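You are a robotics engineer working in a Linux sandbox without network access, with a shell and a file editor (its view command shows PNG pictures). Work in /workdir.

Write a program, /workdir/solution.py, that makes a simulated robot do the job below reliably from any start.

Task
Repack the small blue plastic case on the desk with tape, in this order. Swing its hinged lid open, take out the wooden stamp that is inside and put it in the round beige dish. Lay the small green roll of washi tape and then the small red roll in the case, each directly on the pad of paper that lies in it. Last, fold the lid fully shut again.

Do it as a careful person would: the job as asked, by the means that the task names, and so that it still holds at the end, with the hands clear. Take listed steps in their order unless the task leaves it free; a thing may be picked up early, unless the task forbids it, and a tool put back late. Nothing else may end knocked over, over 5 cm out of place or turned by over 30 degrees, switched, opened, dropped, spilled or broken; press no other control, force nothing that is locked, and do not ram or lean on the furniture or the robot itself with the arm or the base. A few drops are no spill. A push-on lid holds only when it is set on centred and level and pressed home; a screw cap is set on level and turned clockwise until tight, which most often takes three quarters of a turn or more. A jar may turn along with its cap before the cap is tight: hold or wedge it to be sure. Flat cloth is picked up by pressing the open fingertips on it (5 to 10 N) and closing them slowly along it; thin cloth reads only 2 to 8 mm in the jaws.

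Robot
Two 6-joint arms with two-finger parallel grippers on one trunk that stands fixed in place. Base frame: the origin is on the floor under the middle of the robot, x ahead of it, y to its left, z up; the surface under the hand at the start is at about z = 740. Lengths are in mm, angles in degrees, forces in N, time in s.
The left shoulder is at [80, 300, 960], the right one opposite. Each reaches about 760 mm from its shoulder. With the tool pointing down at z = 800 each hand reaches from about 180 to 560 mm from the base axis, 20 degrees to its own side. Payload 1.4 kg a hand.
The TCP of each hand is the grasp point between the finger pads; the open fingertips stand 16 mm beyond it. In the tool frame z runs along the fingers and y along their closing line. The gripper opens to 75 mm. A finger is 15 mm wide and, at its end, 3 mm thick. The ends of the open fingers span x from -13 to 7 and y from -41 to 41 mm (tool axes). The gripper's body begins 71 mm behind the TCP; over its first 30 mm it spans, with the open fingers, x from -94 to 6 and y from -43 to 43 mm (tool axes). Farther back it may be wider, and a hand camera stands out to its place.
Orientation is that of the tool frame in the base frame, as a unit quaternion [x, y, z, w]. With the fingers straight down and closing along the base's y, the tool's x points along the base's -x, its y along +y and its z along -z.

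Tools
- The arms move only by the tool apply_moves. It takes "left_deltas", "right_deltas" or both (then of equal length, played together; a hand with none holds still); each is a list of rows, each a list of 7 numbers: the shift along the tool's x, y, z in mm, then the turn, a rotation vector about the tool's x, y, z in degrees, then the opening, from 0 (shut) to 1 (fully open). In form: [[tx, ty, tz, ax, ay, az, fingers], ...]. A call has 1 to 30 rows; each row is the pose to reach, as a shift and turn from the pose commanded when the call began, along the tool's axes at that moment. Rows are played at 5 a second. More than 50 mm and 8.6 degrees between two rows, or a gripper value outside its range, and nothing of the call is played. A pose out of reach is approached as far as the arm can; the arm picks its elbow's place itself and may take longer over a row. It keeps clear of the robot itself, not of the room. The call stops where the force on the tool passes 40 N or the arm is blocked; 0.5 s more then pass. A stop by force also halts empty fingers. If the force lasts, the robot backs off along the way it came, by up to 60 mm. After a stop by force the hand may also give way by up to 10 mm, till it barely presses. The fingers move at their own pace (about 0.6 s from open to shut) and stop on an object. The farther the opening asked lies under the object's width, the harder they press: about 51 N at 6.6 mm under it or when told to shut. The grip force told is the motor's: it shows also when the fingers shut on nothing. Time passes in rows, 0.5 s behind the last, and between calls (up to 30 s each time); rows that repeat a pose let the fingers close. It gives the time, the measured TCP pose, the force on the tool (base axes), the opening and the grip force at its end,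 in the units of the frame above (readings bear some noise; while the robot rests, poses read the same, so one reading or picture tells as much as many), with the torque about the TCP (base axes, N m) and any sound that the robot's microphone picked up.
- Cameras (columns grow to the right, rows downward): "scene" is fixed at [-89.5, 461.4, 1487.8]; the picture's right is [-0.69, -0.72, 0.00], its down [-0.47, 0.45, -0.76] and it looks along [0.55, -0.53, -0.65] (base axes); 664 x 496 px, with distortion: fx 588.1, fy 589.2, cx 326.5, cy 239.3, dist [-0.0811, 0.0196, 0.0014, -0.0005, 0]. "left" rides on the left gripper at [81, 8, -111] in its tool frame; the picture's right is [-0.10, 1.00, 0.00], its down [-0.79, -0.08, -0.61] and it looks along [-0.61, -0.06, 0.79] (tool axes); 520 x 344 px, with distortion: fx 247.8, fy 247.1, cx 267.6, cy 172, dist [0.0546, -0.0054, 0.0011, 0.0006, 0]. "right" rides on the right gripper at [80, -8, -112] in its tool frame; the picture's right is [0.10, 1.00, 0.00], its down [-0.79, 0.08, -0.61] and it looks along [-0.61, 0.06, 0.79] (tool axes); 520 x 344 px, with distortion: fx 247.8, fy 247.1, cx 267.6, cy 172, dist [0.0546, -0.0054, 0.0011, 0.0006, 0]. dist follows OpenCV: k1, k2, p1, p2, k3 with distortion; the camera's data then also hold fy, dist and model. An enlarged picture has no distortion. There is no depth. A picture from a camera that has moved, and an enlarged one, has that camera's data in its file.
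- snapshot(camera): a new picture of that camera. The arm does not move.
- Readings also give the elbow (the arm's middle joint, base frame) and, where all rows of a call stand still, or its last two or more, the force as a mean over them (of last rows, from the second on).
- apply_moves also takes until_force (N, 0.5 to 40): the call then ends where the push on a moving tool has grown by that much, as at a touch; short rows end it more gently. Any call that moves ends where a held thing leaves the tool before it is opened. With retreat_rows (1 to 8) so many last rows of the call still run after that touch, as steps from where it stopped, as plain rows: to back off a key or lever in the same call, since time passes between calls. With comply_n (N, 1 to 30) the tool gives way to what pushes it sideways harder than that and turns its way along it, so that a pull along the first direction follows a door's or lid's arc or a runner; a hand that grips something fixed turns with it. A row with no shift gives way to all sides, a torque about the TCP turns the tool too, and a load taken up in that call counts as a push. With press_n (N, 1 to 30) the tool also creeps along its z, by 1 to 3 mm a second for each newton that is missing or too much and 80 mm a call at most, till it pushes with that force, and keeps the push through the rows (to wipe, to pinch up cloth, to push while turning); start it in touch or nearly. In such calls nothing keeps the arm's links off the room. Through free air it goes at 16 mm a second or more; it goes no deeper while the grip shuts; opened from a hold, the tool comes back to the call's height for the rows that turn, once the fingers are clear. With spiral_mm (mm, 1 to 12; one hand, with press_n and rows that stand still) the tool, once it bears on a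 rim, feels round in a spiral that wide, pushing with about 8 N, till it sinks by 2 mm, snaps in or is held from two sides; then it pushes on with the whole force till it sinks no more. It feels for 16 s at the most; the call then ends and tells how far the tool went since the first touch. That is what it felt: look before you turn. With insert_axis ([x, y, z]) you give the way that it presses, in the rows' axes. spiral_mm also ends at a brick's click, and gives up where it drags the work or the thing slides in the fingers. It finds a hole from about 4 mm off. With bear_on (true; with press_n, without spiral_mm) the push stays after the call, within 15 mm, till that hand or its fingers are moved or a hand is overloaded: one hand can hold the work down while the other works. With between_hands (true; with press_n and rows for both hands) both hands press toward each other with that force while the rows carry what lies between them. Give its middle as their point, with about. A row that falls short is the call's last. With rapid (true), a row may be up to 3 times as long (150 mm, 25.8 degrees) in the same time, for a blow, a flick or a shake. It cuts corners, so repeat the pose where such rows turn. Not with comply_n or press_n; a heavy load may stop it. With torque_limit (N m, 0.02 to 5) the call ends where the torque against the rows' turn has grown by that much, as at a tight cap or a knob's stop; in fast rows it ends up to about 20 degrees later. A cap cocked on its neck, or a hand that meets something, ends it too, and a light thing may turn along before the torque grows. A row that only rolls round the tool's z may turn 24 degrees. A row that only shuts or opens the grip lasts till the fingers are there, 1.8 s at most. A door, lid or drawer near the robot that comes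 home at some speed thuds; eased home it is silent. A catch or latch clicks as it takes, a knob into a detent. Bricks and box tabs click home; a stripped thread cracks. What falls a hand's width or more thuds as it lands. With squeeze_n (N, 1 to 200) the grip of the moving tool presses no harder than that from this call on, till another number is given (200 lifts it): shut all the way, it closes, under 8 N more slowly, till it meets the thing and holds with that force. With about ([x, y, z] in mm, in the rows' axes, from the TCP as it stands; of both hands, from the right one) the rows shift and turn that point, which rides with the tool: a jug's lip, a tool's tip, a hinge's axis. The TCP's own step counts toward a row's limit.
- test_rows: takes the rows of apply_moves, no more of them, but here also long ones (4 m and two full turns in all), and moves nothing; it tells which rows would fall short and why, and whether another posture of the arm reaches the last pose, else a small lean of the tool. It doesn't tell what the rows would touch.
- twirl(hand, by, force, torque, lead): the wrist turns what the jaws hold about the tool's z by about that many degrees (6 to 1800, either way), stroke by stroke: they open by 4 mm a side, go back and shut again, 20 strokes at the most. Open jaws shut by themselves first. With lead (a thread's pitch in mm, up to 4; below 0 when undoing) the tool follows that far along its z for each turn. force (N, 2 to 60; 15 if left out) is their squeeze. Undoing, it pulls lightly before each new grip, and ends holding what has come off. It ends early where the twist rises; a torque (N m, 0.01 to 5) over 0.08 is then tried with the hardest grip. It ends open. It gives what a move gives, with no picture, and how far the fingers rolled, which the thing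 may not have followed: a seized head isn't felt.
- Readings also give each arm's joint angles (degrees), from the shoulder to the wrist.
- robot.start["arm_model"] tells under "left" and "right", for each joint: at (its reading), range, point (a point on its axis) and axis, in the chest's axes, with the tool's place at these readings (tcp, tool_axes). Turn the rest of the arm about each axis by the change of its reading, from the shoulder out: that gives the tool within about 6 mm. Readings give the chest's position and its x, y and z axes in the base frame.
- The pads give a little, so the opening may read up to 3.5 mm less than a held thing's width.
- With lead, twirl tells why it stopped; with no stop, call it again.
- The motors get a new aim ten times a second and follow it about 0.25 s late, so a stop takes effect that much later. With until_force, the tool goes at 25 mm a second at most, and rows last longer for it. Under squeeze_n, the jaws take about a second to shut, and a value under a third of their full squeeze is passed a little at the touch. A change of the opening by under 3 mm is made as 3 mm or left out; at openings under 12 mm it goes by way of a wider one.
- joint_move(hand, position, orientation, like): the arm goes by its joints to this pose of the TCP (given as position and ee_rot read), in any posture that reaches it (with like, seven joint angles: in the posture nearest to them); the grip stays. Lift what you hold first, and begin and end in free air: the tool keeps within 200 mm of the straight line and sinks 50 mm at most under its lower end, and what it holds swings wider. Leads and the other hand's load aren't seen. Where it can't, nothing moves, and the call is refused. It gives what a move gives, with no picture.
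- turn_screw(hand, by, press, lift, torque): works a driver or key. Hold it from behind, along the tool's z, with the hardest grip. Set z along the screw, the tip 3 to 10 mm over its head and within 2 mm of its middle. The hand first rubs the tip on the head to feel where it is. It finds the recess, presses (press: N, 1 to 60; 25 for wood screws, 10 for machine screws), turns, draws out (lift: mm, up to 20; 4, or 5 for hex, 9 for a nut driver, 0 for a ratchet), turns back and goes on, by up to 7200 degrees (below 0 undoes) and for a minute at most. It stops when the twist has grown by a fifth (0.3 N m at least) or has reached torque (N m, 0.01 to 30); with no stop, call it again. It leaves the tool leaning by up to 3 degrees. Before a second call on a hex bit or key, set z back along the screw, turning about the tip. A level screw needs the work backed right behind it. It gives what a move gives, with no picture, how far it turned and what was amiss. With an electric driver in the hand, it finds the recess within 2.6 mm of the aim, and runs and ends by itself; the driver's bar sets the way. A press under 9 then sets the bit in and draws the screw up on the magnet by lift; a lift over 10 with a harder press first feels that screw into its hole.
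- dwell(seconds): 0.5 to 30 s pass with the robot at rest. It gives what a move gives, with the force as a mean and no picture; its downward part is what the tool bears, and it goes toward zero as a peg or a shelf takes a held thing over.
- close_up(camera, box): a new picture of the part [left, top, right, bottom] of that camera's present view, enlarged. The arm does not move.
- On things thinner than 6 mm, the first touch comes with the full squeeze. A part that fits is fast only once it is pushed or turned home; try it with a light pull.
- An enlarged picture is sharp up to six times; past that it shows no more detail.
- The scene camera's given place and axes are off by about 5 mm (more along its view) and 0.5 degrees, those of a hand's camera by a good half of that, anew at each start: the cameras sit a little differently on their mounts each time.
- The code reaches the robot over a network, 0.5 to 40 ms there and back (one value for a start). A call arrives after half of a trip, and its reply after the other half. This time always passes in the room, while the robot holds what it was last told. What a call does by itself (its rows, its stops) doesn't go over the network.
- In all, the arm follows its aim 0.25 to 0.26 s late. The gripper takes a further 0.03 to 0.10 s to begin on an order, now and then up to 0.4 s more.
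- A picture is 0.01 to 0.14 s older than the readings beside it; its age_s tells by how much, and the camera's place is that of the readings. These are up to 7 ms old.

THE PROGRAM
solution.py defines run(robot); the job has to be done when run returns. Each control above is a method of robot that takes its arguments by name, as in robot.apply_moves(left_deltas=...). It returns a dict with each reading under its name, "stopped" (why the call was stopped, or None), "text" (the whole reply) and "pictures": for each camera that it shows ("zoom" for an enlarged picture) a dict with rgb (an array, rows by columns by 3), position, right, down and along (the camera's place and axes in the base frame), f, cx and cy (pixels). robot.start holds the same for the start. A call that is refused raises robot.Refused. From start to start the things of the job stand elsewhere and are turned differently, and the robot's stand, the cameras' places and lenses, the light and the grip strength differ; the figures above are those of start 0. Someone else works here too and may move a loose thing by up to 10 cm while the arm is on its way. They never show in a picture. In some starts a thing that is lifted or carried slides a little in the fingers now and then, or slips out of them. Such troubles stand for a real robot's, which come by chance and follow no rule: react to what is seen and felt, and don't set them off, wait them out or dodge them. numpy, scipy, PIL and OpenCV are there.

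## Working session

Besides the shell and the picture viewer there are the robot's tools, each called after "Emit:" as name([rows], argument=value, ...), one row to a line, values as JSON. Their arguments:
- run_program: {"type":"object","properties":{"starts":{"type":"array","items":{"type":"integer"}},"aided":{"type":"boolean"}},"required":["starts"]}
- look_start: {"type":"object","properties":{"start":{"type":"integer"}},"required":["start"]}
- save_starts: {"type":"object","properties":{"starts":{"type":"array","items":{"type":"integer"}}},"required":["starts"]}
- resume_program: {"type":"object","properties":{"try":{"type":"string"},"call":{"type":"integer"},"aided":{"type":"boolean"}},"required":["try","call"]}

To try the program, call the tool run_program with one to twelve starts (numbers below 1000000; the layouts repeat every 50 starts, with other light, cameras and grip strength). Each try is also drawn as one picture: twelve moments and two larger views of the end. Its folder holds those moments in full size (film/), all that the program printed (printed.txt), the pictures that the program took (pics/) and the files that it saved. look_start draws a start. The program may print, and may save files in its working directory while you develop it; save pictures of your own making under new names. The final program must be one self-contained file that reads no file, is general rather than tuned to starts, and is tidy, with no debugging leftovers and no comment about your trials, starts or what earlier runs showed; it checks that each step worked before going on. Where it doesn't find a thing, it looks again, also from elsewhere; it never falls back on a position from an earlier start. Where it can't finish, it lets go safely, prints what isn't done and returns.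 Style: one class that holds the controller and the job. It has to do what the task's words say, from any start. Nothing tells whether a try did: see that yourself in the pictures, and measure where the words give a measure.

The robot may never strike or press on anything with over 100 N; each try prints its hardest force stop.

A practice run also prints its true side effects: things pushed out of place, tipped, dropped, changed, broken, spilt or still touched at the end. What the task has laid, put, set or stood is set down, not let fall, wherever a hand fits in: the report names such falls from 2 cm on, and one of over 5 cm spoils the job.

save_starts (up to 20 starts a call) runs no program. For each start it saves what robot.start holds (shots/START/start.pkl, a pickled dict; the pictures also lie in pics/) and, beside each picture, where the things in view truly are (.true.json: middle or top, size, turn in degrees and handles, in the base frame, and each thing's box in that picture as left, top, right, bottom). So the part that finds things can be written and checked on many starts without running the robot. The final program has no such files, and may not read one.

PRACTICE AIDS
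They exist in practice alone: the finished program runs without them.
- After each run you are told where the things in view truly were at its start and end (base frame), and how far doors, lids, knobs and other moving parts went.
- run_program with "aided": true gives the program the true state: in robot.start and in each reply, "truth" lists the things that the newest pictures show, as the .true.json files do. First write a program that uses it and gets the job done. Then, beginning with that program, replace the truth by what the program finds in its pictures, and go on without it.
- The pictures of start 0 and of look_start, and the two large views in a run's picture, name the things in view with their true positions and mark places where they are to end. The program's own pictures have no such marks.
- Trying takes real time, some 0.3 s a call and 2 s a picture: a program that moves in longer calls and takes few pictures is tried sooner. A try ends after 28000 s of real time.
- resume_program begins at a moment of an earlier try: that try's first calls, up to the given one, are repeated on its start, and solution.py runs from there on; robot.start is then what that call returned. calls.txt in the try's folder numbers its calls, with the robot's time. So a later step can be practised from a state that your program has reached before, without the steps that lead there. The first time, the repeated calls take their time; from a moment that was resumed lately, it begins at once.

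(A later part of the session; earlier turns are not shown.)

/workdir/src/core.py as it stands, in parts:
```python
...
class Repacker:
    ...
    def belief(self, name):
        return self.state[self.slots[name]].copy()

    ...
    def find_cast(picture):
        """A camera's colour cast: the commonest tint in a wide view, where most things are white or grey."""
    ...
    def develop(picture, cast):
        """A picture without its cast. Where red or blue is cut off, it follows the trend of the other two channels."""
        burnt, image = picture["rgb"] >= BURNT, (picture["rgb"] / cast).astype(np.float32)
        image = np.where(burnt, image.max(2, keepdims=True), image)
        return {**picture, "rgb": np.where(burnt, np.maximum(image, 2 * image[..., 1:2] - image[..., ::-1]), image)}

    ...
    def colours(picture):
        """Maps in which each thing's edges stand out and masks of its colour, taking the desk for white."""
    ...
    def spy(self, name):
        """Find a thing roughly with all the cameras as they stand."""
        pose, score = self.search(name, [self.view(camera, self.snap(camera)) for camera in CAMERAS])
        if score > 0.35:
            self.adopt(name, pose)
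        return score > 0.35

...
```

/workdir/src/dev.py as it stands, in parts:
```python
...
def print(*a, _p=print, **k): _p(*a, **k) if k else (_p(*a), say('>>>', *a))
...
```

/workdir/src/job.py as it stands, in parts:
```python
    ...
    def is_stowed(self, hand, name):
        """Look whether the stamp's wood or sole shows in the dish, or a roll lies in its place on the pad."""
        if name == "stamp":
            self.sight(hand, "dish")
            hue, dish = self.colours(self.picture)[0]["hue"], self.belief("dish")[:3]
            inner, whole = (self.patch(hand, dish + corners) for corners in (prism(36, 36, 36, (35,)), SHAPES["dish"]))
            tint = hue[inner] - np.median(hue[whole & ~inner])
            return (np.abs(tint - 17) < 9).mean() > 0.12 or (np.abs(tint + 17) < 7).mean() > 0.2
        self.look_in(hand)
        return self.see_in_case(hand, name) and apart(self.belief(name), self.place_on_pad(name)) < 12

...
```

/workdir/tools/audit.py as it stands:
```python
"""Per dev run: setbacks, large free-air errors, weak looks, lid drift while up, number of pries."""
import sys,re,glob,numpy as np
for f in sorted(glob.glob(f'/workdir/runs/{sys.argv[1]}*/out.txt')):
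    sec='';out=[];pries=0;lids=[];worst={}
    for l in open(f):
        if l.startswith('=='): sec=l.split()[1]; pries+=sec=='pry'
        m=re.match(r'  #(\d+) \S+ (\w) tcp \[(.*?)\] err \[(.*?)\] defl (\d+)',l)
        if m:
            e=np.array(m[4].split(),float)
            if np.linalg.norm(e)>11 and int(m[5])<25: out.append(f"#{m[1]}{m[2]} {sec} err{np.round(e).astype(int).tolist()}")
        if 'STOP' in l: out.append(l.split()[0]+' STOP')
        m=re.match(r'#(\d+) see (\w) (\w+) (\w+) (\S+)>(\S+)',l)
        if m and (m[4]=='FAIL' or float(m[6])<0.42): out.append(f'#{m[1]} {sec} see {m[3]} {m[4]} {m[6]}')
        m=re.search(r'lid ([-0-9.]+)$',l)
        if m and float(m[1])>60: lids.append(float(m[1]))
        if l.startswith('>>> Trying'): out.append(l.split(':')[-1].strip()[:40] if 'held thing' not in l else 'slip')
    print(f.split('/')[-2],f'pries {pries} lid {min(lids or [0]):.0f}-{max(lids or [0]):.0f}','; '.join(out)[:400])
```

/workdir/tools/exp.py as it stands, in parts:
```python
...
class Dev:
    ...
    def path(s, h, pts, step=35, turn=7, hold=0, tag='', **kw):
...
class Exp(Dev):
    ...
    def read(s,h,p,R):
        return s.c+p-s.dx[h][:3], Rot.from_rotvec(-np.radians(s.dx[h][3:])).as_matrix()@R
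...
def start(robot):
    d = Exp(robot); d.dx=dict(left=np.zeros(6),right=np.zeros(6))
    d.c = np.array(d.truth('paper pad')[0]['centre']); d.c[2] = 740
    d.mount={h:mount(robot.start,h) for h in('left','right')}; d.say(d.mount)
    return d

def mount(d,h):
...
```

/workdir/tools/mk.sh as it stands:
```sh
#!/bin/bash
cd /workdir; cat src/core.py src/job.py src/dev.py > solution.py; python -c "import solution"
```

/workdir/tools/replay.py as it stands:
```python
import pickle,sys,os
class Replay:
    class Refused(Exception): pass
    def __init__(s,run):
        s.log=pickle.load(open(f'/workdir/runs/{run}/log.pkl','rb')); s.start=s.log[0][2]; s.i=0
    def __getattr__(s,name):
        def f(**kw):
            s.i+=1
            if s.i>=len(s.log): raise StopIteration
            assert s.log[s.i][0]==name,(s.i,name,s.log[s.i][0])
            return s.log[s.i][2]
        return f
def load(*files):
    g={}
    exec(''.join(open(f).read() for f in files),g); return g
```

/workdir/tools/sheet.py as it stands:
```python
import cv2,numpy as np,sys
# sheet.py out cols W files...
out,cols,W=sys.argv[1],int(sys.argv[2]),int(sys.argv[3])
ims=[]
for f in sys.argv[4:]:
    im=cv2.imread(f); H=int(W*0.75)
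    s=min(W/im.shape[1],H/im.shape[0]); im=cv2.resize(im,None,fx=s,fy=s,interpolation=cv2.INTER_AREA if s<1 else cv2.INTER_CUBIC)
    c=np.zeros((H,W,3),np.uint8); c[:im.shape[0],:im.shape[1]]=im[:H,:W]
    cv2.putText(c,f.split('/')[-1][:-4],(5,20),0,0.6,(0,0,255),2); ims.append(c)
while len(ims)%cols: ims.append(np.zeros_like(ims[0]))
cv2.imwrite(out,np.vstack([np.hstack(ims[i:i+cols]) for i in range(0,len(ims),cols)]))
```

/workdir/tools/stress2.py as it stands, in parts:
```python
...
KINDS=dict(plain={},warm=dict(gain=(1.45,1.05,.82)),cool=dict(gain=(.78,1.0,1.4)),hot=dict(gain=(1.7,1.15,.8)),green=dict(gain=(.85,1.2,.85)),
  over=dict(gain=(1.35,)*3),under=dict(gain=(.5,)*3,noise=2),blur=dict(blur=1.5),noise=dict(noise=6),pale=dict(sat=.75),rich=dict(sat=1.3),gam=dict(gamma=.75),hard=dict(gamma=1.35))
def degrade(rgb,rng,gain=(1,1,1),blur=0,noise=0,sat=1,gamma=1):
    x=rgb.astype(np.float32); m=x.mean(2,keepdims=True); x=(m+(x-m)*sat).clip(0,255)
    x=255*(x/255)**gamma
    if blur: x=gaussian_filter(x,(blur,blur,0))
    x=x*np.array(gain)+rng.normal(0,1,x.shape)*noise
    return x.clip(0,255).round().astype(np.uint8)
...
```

```bash
cd /workdir && cat > /tmp/df.py <<'EOF'
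import sys,pickle; sys.path.insert(0,'/workdir/tools')
from stress2 import *
g=load('/workdir/src/core.py','/workdir/src/job.py'); R=g['Repacker']
D=pickle.load(open('/workdir/tools/dishset.pkl','rb')); rng=np.random.default_rng(0)
for kind,kw in KINDS.items():
    F=[]
    for o in D:
        p=R.develop({'rgb':degrade(o['rgb'],rng,**kw)},R.find_cast({'rgb':degrade(o['start'],rng,**kw)})); m=R.colours(p)[0]
        G=np.hypot(*np.gradient(np.log(gaussian_filter(m['light'],1.2)+.02)))[o['inner']]*np.sqrt(o['inner'].sum())
        F.append((o['full'],G.mean(),np.percentile(G,75),np.percentile(G,88)))
    F=np.array(F); a,b=F[F[:,0]==1],F[F[:,0]==0]
    print(f'{kind:6}',' | '.join(f'{n} full {a[:,i].min():.2f}-{a[:,i].max():.2f} empty {b[:,i].min():.2f}-{b[:,i].max():.2f}' for i,n in ((1,'mean'),(2,'p75'),(3,'p88'))))
EOF
python /tmp/df.py
```

```text
plain  mean full 3.08-5.48 empty 1.04-2.02 | p75 full 4.03-7.65 empty 1.35-2.86 | p88 full 6.24-12.27 empty 1.69-3.84
warm   mean full 3.20-5.57 empty 1.01-2.01 | p75 full 4.09-7.84 empty 1.28-2.85 | p88 full 6.51-12.53 empty 1.66-3.83
cool   mean full 3.08-5.48 empty 1.04-2.03 | p75 full 4.04-7.67 empty 1.36-2.86 | p88 full 6.24-12.29 empty 1.71-3.86
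hot    mean full 3.16-5.55 empty 1.06-1.97 | p75 full 4.08-7.87 empty 1.39-2.83 | p88 full 6.52-12.57 empty 1.63-3.82
green  mean full 3.08-5.48 empty 1.04-2.02 | p75 full 4.03-7.66 empty 1.35-2.86 | p88 full 6.24-12.28 empty 1.69-3.85
over   mean full 3.21-5.51 empty 0.98-2.00 | p75 full 4.07-7.75 empty 1.30-2.83 | p88 full 6.43-12.46 empty 1.63-3.82
under  mean full 3.09-5.50 empty 1.05-2.04 | p75 full 4.05-7.67 empty 1.36-2.89 | p88 full 6.22-12.37 empty 1.69-3.86
blur   mean full 2.68-4.86 empty 0.97-1.91 | p75 full 3.84-7.73 empty 1.28-2.77 | p88 full 5.27-11.39 empty 1.58-3.48
noise  mean full 3.09-5.50 empty 1.04-2.06 | p75 full 4.07-7.69 empty 1.36-2.89 | p88 full 6.25-12.23 empty 1.69-3.91
pale   mean full 3.07-5.48 empty 1.03-2.02 | p75 full 4.03-7.64 empty 1.35-2.86 | p88 full 6.22-12.28 empty 1.69-3.84
rich   mean full 3.09-5.49 empty 1.04-2.02 | p75 full 4.01-7.67 empty 1.35-2.86 | p88 full 6.25-12.28 empty 1.70-3.85
gam    mean full 2.35-4.23 empty 0.79-1.54 | p75 full 3.09-5.90 empty 1.03-2.19 | p88 full 4.78-9.34 empty 1.28-2.94
hard   mean full 4.02-7.06 empty 1.37-2.65 | p75 full 5.26-9.90 empty 1.79-3.75 | p88 full 8.09-15.97 empty 2.22-5.01
```

```bash
cd /workdir && python - <<'EOF'
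p='src/job.py'; s=open(p).read()
def rep(a,b):
    global s
    assert s.count(a)==1,(s.count(a),a)
    s=s.replace(a,b)
rep('''        """Look whether the stamp's wood or sole shows in the dish, or a roll lies in its place on the pad."""''',
'''        """Look whether the stamp's wood or edges show in the smooth dish, or a roll lies in its place on the pad."""''')
rep('''            hue, dish = self.colours(self.picture)[0]["hue"], self.belief("dish")[:3]
''','''            maps, dish = self.colours(self.picture)[0], self.belief("dish")[:3]
''')
rep('''            tint = hue[inner] - np.median(hue[whole & ~inner])
            return (np.abs(tint - 17) < 9).mean() > 0.12 or (np.abs(tint + 17) < 7).mean() > 0.2
''','''            tint = maps["hue"][inner] - np.median(maps["hue"][whole & ~inner])
            edges = np.hypot(*np.gradient(np.log(gaussian_filter(maps["light"], 1.2) + 0.02)))[inner]
            return (np.abs(tint - 17) < 9).mean() > 0.12 or (edges * np.sqrt(inner.sum()) > 5.2).mean() > 0.12
''')
open(p,'w').write(s)
EOF
tools/mk.sh; python tools/sheet.py /workdir/view/s.jpg 4 390 shots/1080/pics/000_right.png shots/1056/pics/000_left.png shots/1039/pics/000_left.png shots/1068/pics/000_scene.png shots/1093/pics/000_left.png shots/1092/pics/000_scene.png shots/1001/pics/000_scene.png shots/1094/pics/000_right.png
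```

```text
(no output)
```

Emit:
run_program(starts=[318,1068,1080,1056,1039,1093], aided=true)

```text
start 318: the program ran to its end; ended at 328 s after 167 calls; force stops 0; side effects: none; picture: runs/081_start318/film.png
truly, at the start (base frame, mm): autumn leaves project case lid middle [459.0, 70.0, 798.0], turned to -0.0 degrees (shut 0.0, open 170.0); rubber stamp middle [460.0, 70.0, 771.0], turned -180.0 degrees; sorting dish middle [485.0, 274.0, 758.0], turned 81.0 degrees; washi tape middle [433.0, -56.0, 747.0], turned -54.0 degrees; paper pad middle [460.0, 70.0, 750.0], turned -90.0 degrees; washi tape middle [555.0, -144.0, 747.0], turned 126.0 degrees; class card middle [400.0, -330.0, 741.0], turned -180.0 degrees; sequin packet middle [536.0, 485.0, 875.0], turned 179.0 degrees; sequin packet middle [532.0, 487.0, 846.0], turned 180.0 degrees; sequin packet middle [536.0, 486.0, 817.0], turned 178.0 degrees; basket middle [535.0, 490.0, 802.0], turned -90.0 degrees; sequin packet middle [531.0, 493.0, 788.0], turned -179.0 degrees; stapler arm middle [635.0, 339.0, 781.0], turned to -0.0 degrees (shut 0.0, open 9.0); coloured pencil middle [648.0, 214.0, 910.0], turned -176.0 degrees; sequin packet middle [532.0, 489.0, 759.0], turned -178.0 degrees; project case middle [460.0, 70.0, 768.0], turned -90.0 degrees
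truly, at the end (base frame, mm): autumn leaves project case lid middle [455.0, 70.0, 798.0], turned to -0.0 degrees (shut 0.0, open 170.0); rubber stamp middle [484.0, 275.0, 760.0], turned -180.0 degrees; sorting dish middle [487.0, 275.0, 758.0], turned 81.0 degrees; washi tape middle [443.0, 91.0, 763.0], turned -115.0 degrees; paper pad middle [466.0, 69.0, 750.0], turned -92.0 degrees; washi tape middle [479.0, 47.0, 763.0], turned 103.0 degrees; sequin packet middle [536.0, 485.0, 875.0], turned 179.0 degrees; sequin packet middle [532.0, 487.0, 846.0], turned 180.0 degrees; class card middle [400.0, -330.0, 741.0], turned -180.0 degrees; sequin packet middle [536.0, 486.0, 817.0], turned 178.0 degrees; basket middle [535.0, 490.0, 802.0], turned -90.0 degrees; sequin packet middle [531.0, 493.0, 788.0], turned -179.0 degrees; sequin packet middle [532.0, 489.0, 759.0], turned -178.0 degrees; coloured pencil middle [648.0, 214.0, 910.0], turned -176.0 degrees; stapler arm middle [635.0, 339.0, 781.0], turned to -0.0 degrees (shut 0.0, open 9.0); coloured pencil middle [646.0, 198.0, 910.0], turned -117.0 degrees
truly, parts that move: autumn leaves project case lid turns from 0 (shut) to 170 (open) degrees: -0 at the start, -0 to 106.1 on the way, -0 at the end; stapler arm turns from 0 (shut) to 9 (open) degrees: -0 at the start, -0 to -0 on the way, -0 at the end
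The case is repacked and shut.

start 1068: the program ran to its end; ended at 324 s after 165 calls; force stops 0; side effects: none; picture: runs/081_start1068/film.png
truly, at the start (base frame, mm): autumn leaves project case lid middle [459.0, 70.0, 798.0], turned to -0.0 degrees (shut 0.0, open 170.0); rubber stamp middle [460.0, 70.0, 771.0], turned -180.0 degrees; sorting dish middle [485.0, 274.0, 758.0], turned 81.0 degrees; washi tape middle [433.0, -56.0, 747.0], turned -54.0 degrees; paper pad middle [460.0, 70.0, 750.0], turned -90.0 degrees; washi tape middle [555.0, -144.0, 747.0], turned 126.0 degrees; class card middle [400.0, -330.0, 741.0], turned -180.0 degrees; sequin packet middle [536.0, 485.0, 875.0], turned 179.0 degrees; sequin packet middle [532.0, 487.0, 846.0], turned 180.0 degrees; sequin packet middle [536.0, 486.0, 817.0], turned 178.0 degrees; basket middle [535.0, 490.0, 802.0], turned -90.0 degrees; sequin packet middle [531.0, 493.0, 788.0], turned -179.0 degrees; stapler arm middle [635.0, 339.0, 781.0], turned to -0.0 degrees (shut 0.0, open 9.0); sequin packet middle [532.0, 489.0, 759.0], turned -178.0 degrees; coloured pencil middle [648.0, 214.0, 910.0], turned -176.0 degrees; coloured pencil middle [646.0, 198.0, 910.0], turned -117.0 degrees
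truly, at the end (base frame, mm): autumn leaves project case lid middle [453.0, 69.0, 798.0], turned to -0.0 degrees (shut 0.0, open 170.0); rubber stamp middle [485.0, 275.0, 760.0], turned 180.0 degrees; sorting dish middle [486.0, 274.0, 758.0], turned 81.0 degrees; washi tape middle [442.0, 92.0, 763.0], turned -115.0 degrees; paper pad middle [464.0, 68.0, 750.0], turned -92.0 degrees; washi tape middle [477.0, 45.0, 763.0], turned 102.0 degrees; sequin packet middle [536.0, 485.0, 875.0], turned 179.0 degrees; sequin packet middle [532.0, 487.0, 846.0], turned 180.0 degrees; class card middle [400.0, -330.0, 741.0], turned -180.0 degrees; sequin packet middle [536.0, 486.0, 817.0], turned 178.0 degrees; basket middle [535.0, 490.0, 802.0], turned -90.0 degrees; sequin packet middle [531.0, 493.0, 788.0], turned -179.0 degrees; sequin packet middle [532.0, 489.0, 759.0], turned -178.0 degrees; coloured pencil middle [648.0, 214.0, 910.0], turned -176.0 degrees; stapler arm middle [635.0, 339.0, 781.0], turned to -0.0 degrees (shut 0.0, open 9.0); gel pen middle [655.0, -109.0, 979.0], turned -31.0 degrees
truly, parts that move: autumn leaves project case lid turns from 0 (shut) to 170 (open) degrees: -0 at the start, -0 to 106.4 on the way, -0 at the end; stapler arm turns from 0 (shut) to 9 (open) degrees: -0 at the start, -0 to -0 on the way, -0 at the end
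The case is repacked and shut.

start 1080: the program ran to its end; ended at 331 s after 164 calls; force stops 0; side effects: none; picture: runs/081_start1080/film.png
truly, at the start (base frame, mm): autumn leaves project case lid middle [459.0, 70.0, 798.0], turned to -0.0 degrees (shut 0.0, open 170.0); rubber stamp middle [460.0, 70.0, 771.0], turned -180.0 degrees; sorting dish middle [486.0, 293.0, 758.0], turned 167.0 degrees; washi tape middle [347.0, -57.0, 747.0], turned 153.0 degrees; paper pad middle [460.0, 70.0, 750.0], turned -90.0 degrees; washi tape middle [562.0, -211.0, 747.0], turned 57.0 degrees; class card middle [400.0, -330.0, 741.0], turned -180.0 degrees; sequin packet middle [536.0, 485.0, 875.0], turned 179.0 degrees; sequin packet middle [532.0, 487.0, 846.0], turned 180.0 degrees; sequin packet middle [536.0, 486.0, 817.0], turned 178.0 degrees; basket middle [535.0, 490.0, 802.0], turned -90.0 degrees; sequin packet middle [531.0, 493.0, 788.0], turned -179.0 degrees; stapler arm middle [635.0, 339.0, 781.0], turned to -0.0 degrees (shut 0.0, open 9.0); sequin packet middle [532.0, 489.0, 759.0], turned -178.0 degrees; coloured pencil middle [648.0, 214.0, 910.0], turned -176.0 degrees; coloured pencil middle [646.0, 198.0, 910.0], turned -117.0 degrees
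truly, at the end (base frame, mm): autumn leaves project case lid middle [452.0, 72.0, 798.0], turned to -0.0 degrees (shut 0.0, open 170.0); rubber stamp middle [487.0, 296.0, 760.0], turned 179.0 degrees; sorting dish middle [487.0, 293.0, 758.0], turned 167.0 degrees; washi tape middle [437.0, 95.0, 763.0], turned 131.0 degrees; paper pad middle [463.0, 70.0, 750.0], turned -93.0 degrees; washi tape middle [475.0, 48.0, 763.0], turned 49.0 degrees; sequin packet middle [536.0, 485.0, 875.0], turned 179.0 degrees; sequin packet middle [532.0, 487.0, 846.0], turned 180.0 degrees; sequin packet middle [536.0, 486.0, 817.0], turned 178.0 degrees; class card middle [400.0, -330.0, 741.0], turned -180.0 degrees; basket middle [535.0, 490.0, 802.0], turned -90.0 degrees; sequin packet middle [531.0, 493.0, 788.0], turned -179.0 degrees; sequin packet middle [532.0, 489.0, 759.0], turned -178.0 degrees; stapler arm middle [635.0, 339.0, 781.0], turned to -0.0 degrees (shut 0.0, open 9.0); coloured pencil middle [648.0, 214.0, 910.0], turned -176.0 degrees; coloured pencil middle [646.0, 198.0, 910.0], turned -117.0 degrees
truly, parts that move: autumn leaves project case lid turns from 0 (shut) to 170 (open) degrees: -0 at the start, -0 to 106.7 on the way, -0 at the end; stapler arm turns from 0 (shut) to 9 (open) degrees: -0 at the start, -0 to -0 on the way, -0 at the end
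The case is repacked and shut.

start 1056: the program ran to its end; ended at 325 s after 165 calls; force stops 0; side effects: none; picture: runs/081_start1056/film.png
truly, at the start (base frame, mm): autumn leaves project case lid middle [509.0, -30.0, 798.0], turned to -0.0 degrees (shut 0.0, open 170.0); rubber stamp middle [510.0, -30.0, 771.0], turned -180.0 degrees; sorting dish middle [467.0, 132.0, 758.0], turned -53.0 degrees; washi tape middle [554.0, -206.0, 747.0], turned -138.0 degrees; paper pad middle [510.0, -30.0, 750.0], turned -90.0 degrees; washi tape middle [410.0, -269.0, 747.0], turned 28.0 degrees; class card middle [450.0, -430.0, 741.0], turned -180.0 degrees; sequin packet middle [586.0, 385.0, 875.0], turned 179.0 degrees; sequin packet middle [582.0, 387.0, 846.0], turned 180.0 degrees; sequin packet middle [586.0, 386.0, 817.0], turned 178.0 degrees; sequin packet middle [581.0, 393.0, 788.0], turned -179.0 degrees; basket middle [585.0, 390.0, 802.0], turned -90.0 degrees; sequin packet middle [582.0, 389.0, 759.0], turned -178.0 degrees; stapler arm middle [685.0, 239.0, 781.0], turned to -0.0 degrees (shut 0.0, open 9.0); project case middle [510.0, -30.0, 768.0], turned -90.0 degrees; stapler middle [685.0, 240.0, 756.0], turned -100.0 degrees
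truly, at the end (base frame, mm): autumn leaves project case lid middle [486.0, -29.0, 798.0], turned to -0.0 degrees (shut 0.0, open 170.0); rubber stamp middle [467.0, 135.0, 760.0], turned 162.0 degrees; sorting dish middle [468.0, 132.0, 758.0], turned -53.0 degrees; washi tape middle [470.0, -7.0, 763.0], turned -108.0 degrees; paper pad middle [497.0, -29.0, 750.0], turned -89.0 degrees; washi tape middle [509.0, -52.0, 763.0], turned 15.0 degrees; sequin packet middle [586.0, 385.0, 875.0], turned 179.0 degrees; class card middle [450.0, -430.0, 741.0], turned -180.0 degrees; sequin packet middle [582.0, 387.0, 846.0], turned 180.0 degrees; basket middle [585.0, 390.0, 802.0], turned -90.0 degrees; gel pen middle [705.0, -209.0, 979.0], turned -31.0 degrees; gel pen middle [720.0, -318.0, 1006.0], turned 180.0 degrees; gel pen middle [717.0, -240.0, 1006.0], turned -177.0 degrees; coloured pencil middle [698.0, 114.0, 910.0], turned -176.0 degrees; gel pen middle [720.0, -350.0, 1006.0], turned 180.0 degrees; stapler arm middle [685.0, 239.0, 781.0], turned to -0.0 degrees (shut 0.0, open 9.0)
truly, parts that move: autumn leaves project case lid turns from 0 (shut) to 170 (open) degrees: -0 at the start, -0 to 104.8 on the way, -0 at the end; stapler arm turns from 0 (shut) to 9 (open) degrees: -0 at the start, -0 to -0 on the way, -0 at the end
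The case is repacked and shut.

start 1039: the program ran to its end; ended at 324 s after 165 calls; force stops 0; side effects: none; picture: runs/081_start1039/film.png
truly, at the start (base frame, mm): autumn leaves project case lid middle [459.0, 70.0, 798.0], turned to -0.0 degrees (shut 0.0, open 170.0); rubber stamp middle [460.0, 70.0, 771.0], turned -180.0 degrees; sorting dish middle [464.0, 250.0, 758.0], turned -167.0 degrees; washi tape middle [355.0, -69.0, 747.0], turned -106.0 degrees; paper pad middle [460.0, 70.0, 750.0], turned -90.0 degrees; washi tape middle [511.0, -270.0, 747.0], turned -118.0 degrees; class card middle [400.0, -330.0, 741.0], turned -180.0 degrees; sequin packet middle [536.0, 485.0, 875.0], turned 179.0 degrees; sequin packet middle [532.0, 487.0, 846.0], turned 180.0 degrees; sequin packet middle [536.0, 486.0, 817.0], turned 178.0 degrees; basket middle [535.0, 490.0, 802.0], turned -90.0 degrees; sequin packet middle [531.0, 493.0, 788.0], turned -179.0 degrees; stapler arm middle [635.0, 339.0, 781.0], turned to -0.0 degrees (shut 0.0, open 9.0); coloured pencil middle [648.0, 214.0, 910.0], turned -176.0 degrees; sequin packet middle [532.0, 489.0, 759.0], turned -178.0 degrees; project case middle [460.0, 70.0, 768.0], turned -90.0 degrees
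truly, at the end (base frame, mm): autumn leaves project case lid middle [452.0, 69.0, 798.0], turned to -0.0 degrees (shut 0.0, open 170.0); rubber stamp middle [462.0, 254.0, 760.0], turned 173.0 degrees; sorting dish middle [465.0, 251.0, 758.0], turned -166.0 degrees; washi tape middle [436.0, 92.0, 763.0], turned -137.0 degrees; paper pad middle [463.0, 72.0, 750.0], turned -91.0 degrees; washi tape middle [476.0, 46.0, 763.0], turned -125.0 degrees; sequin packet middle [536.0, 485.0, 875.0], turned 179.0 degrees; class card middle [400.0, -330.0, 741.0], turned -180.0 degrees; sequin packet middle [532.0, 487.0, 846.0], turned 180.0 degrees; sequin packet middle [536.0, 486.0, 817.0], turned 178.0 degrees; basket middle [535.0, 490.0, 802.0], turned -90.0 degrees; coloured pencil middle [648.0, 214.0, 910.0], turned -176.0 degrees; gel pen middle [655.0, -109.0, 979.0], turned -31.0 degrees; stapler arm middle [635.0, 339.0, 781.0], turned to -0.0 degrees (shut 0.0, open 9.0); gel pen middle [670.0, -218.0, 1006.0], turned 180.0 degrees; coloured pencil middle [646.0, 198.0, 910.0], turned -117.0 degrees
truly, parts that move: autumn leaves project case lid turns from 0 (shut) to 170 (open) degrees: -0 at the start, -0 to 106 on the way, -0 at the end; stapler arm turns from 0 (shut) to 9 (open) degrees: -0 at the start, -0 to -0 on the way, -0 at the end
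The case is repacked and shut.

start 1093: the program ran to its end; ended at 330 s after 160 calls; force stops 0; side effects: none; picture: runs/081_start1093/film.png
truly, at the start (base frame, mm): autumn leaves project case lid middle [459.0, 20.0, 798.0], turned to -0.0 degrees (shut 0.0, open 170.0); rubber stamp middle [460.0, 20.0, 771.0], turned -180.0 degrees; sorting dish middle [490.0, 229.0, 758.0], turned 42.0 degrees; washi tape middle [499.0, -125.0, 747.0], turned -12.0 degrees; paper pad middle [460.0, 20.0, 750.0], turned -90.0 degrees; washi tape middle [515.0, -356.0, 747.0], turned -175.0 degrees; class card middle [400.0, -380.0, 741.0], turned -180.0 degrees; sequin packet middle [536.0, 435.0, 875.0], turned 179.0 degrees; sequin packet middle [532.0, 437.0, 846.0], turned 180.0 degrees; sequin packet middle [536.0, 436.0, 817.0], turned 178.0 degrees; basket middle [535.0, 440.0, 802.0], turned -90.0 degrees; sequin packet middle [531.0, 443.0, 788.0], turned -179.0 degrees; sequin packet middle [532.0, 439.0, 759.0], turned -178.0 degrees; stapler arm middle [635.0, 289.0, 781.0], turned to -0.0 degrees (shut 0.0, open 9.0); stapler middle [635.0, 290.0, 756.0], turned -100.0 degrees; coloured pencil middle [648.0, 164.0, 910.0], turned -176.0 degrees
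truly, at the end (base frame, mm): autumn leaves project case lid middle [452.0, 20.0, 798.0], turned to -0.0 degrees (shut 0.0, open 170.0); rubber stamp middle [491.0, 231.0, 760.0], turned 170.0 degrees; sorting dish middle [492.0, 228.0, 758.0], turned 43.0 degrees; washi tape middle [438.0, 40.0, 763.0], turned -45.0 degrees; paper pad middle [463.0, 19.0, 750.0], turned -91.0 degrees; washi tape middle [477.0, -4.0, 763.0], turned -174.0 degrees; sequin packet middle [536.0, 435.0, 875.0], turned 179.0 degrees; sequin packet middle [532.0, 437.0, 846.0], turned 180.0 degrees; class card middle [400.0, -380.0, 741.0], turned -180.0 degrees; basket middle [535.0, 440.0, 802.0], turned -90.0 degrees; coloured pencil middle [648.0, 164.0, 910.0], turned -176.0 degrees; stapler arm middle [635.0, 289.0, 781.0], turned to -0.0 degrees (shut 0.0, open 9.0); gel pen middle [655.0, -159.0, 979.0], turned -31.0 degrees; coloured pencil middle [646.0, 148.0, 910.0], turned -117.0 degrees; gel pen middle [670.0, -268.0, 1006.0], turned 180.0 degrees; gel pen middle [667.0, -190.0, 1006.0], turned -177.0 degrees
truly, parts that move: autumn leaves project case lid turns from 0 (shut) to 170 (open) degrees: -0 at the start, -0 to 106.3 on the way, -0 at the end; stapler arm turns from 0 (shut) to 9 (open) degrees: -0 at the start, -0 to -0 on the way, -0 at the end
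The case is repacked and shut.
```

```bash
cd /workdir && python tools/audit.py 081; cat > tools/spyall.py <<'EOF'
import sys,pickle,glob; sys.path.insert(0,'/workdir/tools')
from replay import load
import numpy as np, cv2; cv2.setNumThreads(1)
np.set_printoptions(precision=1,suppress=True,linewidth=200)
g=load('/workdir/src/core.py','/workdir/src/job.py'); L=pickle.load(open('/workdir/tools/layouts50.pkl','rb'))
class R:
    def __init__(s,i): s.start=pickle.load(open(f'/workdir/shots/{i}/start.pkl','rb'))
    def snapshot(s,camera): return s.start
shifts=[]
for i in eval(sys.argv[1]):
    d=g['Repacker'](R(i)); _,c,dish,rolls=L[i%50]; out=[]
    shifts+=[(d.mount[h][0]-d.told_mount[h],i,h) for h in g['HANDS']]
    if not d.spy('case'): print(i,'case not found'); continue
    b=d.belief('case'); d.anchor=b
    if g['apart'](b,c)>20 or abs(b[3])>10: out.append(f'case off {b[:2]-c} yaw {b[3]:.0f}')
    for n,T in (('dish',dish),('green',rolls),('red',rolls)):
        if not d.spy(n): out.append(n+' unseen')
        elif T and min(g['apart'](d.belief(n),t) for t in T)>25: out.append(f'{n} OFF {d.belief(n)[:2]} vs {T}')
    if out: print(i,'; '.join(out),flush=True)
S=np.array([s for s,_,_ in shifts]); print('mount',S.mean(0),S.std(0),[(s,i,h) for s,i,h in shifts if np.abs(s-S.mean(0)).max()>7])
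EOF
(OMP_NUM_THREADS=1 python tools/spyall.py "range(1000,1050)" > /tmp/s1.txt 2>&1 &); OMP_NUM_THREADS=1 timeout 560 python tools/spyall.py "range(1050,1100)" > /tmp/s2.txt 2>&1; sleep 15; cat /tmp/s1.txt /tmp/s2.txt
```

```text
081_start1039 pries 1 lid 89-90 #133 sight see case ok 0.21
081_start1056 pries 1 lid 89-91 #132 sight see case ok 0.15
081_start1068 pries 1 lid 89-91 #134 sight see case ok 0.19
081_start1080 pries 1 lid 90-92 #131 sight see case ok 0.16
081_start1093 pries 1 lid 89-91 #130 sight see case ok 0.19
081_start318 pries 1 lid 90-92 #136 sight see case ok 0.16
1002 green unseen; red OFF [ 490.1 -124.3] vs [[310.0, -273.0], [461.0, -116.0]]
1008 red unseen
1015 case off [  9.7 -11.3] yaw 12; green unseen
1023 case off [ 17.5 -13.2] yaw 2
1044 green unseen
1045 case not found
1048 red unseen
mount [-0.3  0.5  1.6] [3.  1.9 3. ] [(array([ 7.2,  2.3, -3.3]), 1003, 'right'), (array([ 3.3,  1.1, -5.8]), 1026, 'right'), (array([ 7.3,  0.5, -3.4]), 1037, 'right'), (array([-4.1, -3.2,  9.5]), 1044, 'left'), (array([-1.4,  4.1, 10.7]), 1044, 'right')]
1052 red OFF [ 490.4 -123.1] vs [[310.0, -273.0], [461.0, -116.0]]
1061 case off [19.5  3.7] yaw -23
1065 case off [ 17.5 -12.2] yaw 9
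1082 case off [-1.  30.6] yaw -11; dish OFF [365.  390.1] vs [[386.0, 374.0]]
1089 green OFF [382.9 -58.8] vs [[355.0, -69.0], [511.0, -270.0]]
1091 red OFF [ 636.3 -544.1] vs [[533.0, -242.0], [552.0, -133.0]]
1093 case off [24.9 -0.5] yaw 0
1094 dish unseen; green unseen
1097 case off [ 7.6 -6. ] yaw 17
mount [-0.   0.2  1.1] [2.8 2.  3.3] [(array([ 7.3, -1.1, -6. ]), 1050, 'left'), (array([ 4.8, -0.9, -6.8]), 1055, 'right'), (array([ 1.9, -0.4, -6.4]), 1059, 'left'), (array([-6.7,  2.1, 10. ]), 1077, 'right'), (array([ 3.5,  0.8, -6.4]), 1092, 'left'), (array([ 5.4,  1. , -6.6]), 1096, 'left')]
```

```bash
cd /workdir && ls && ls keep runs | tail -40 && wc -l src/*.py && cat tools/mkfinal.sh tools/mk.sh
```

```text
__pycache__
keep
pics
runs
shots
solution.py
src
start0
tools
view
070_start200
070_start201
070_start202
070_start203
070_start204
070_start205
070_start206
070_start207
070_start208
070_start209
071_start206
071_start98
072_start217
072_start237
072_start238
072_start244
073_start210
073_start212
073_start215
073_start216
074_start210
074_start212
074_start215
074_start216
075_start310
075_start311
075_start312
075_start313
075_start314
075_start315
075_start316
075_start317
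075_start318
075_start319
081_start1039
081_start1056
081_start1068
081_start1080
081_start1093
081_start318
   857 src/core.py
   446 src/core_old.py
    85 src/dev.py
    38 src/faults.py
    21 src/faults2.py
    18 src/faults3.py
    12 src/faults4.py
    21 src/faults5.py
   577 src/job.py
    46 src/s1.py
    93 src/s2.py
     4 src/tail.py
  2218 total
#!/bin/bash
cd /workdir; cat src/core.py src/job.py src/tail.py > solution.py; python -c "import solution"
#!/bin/bash
cd /workdir; cat src/core.py src/job.py src/dev.py > solution.py; python -c "import solution"
```

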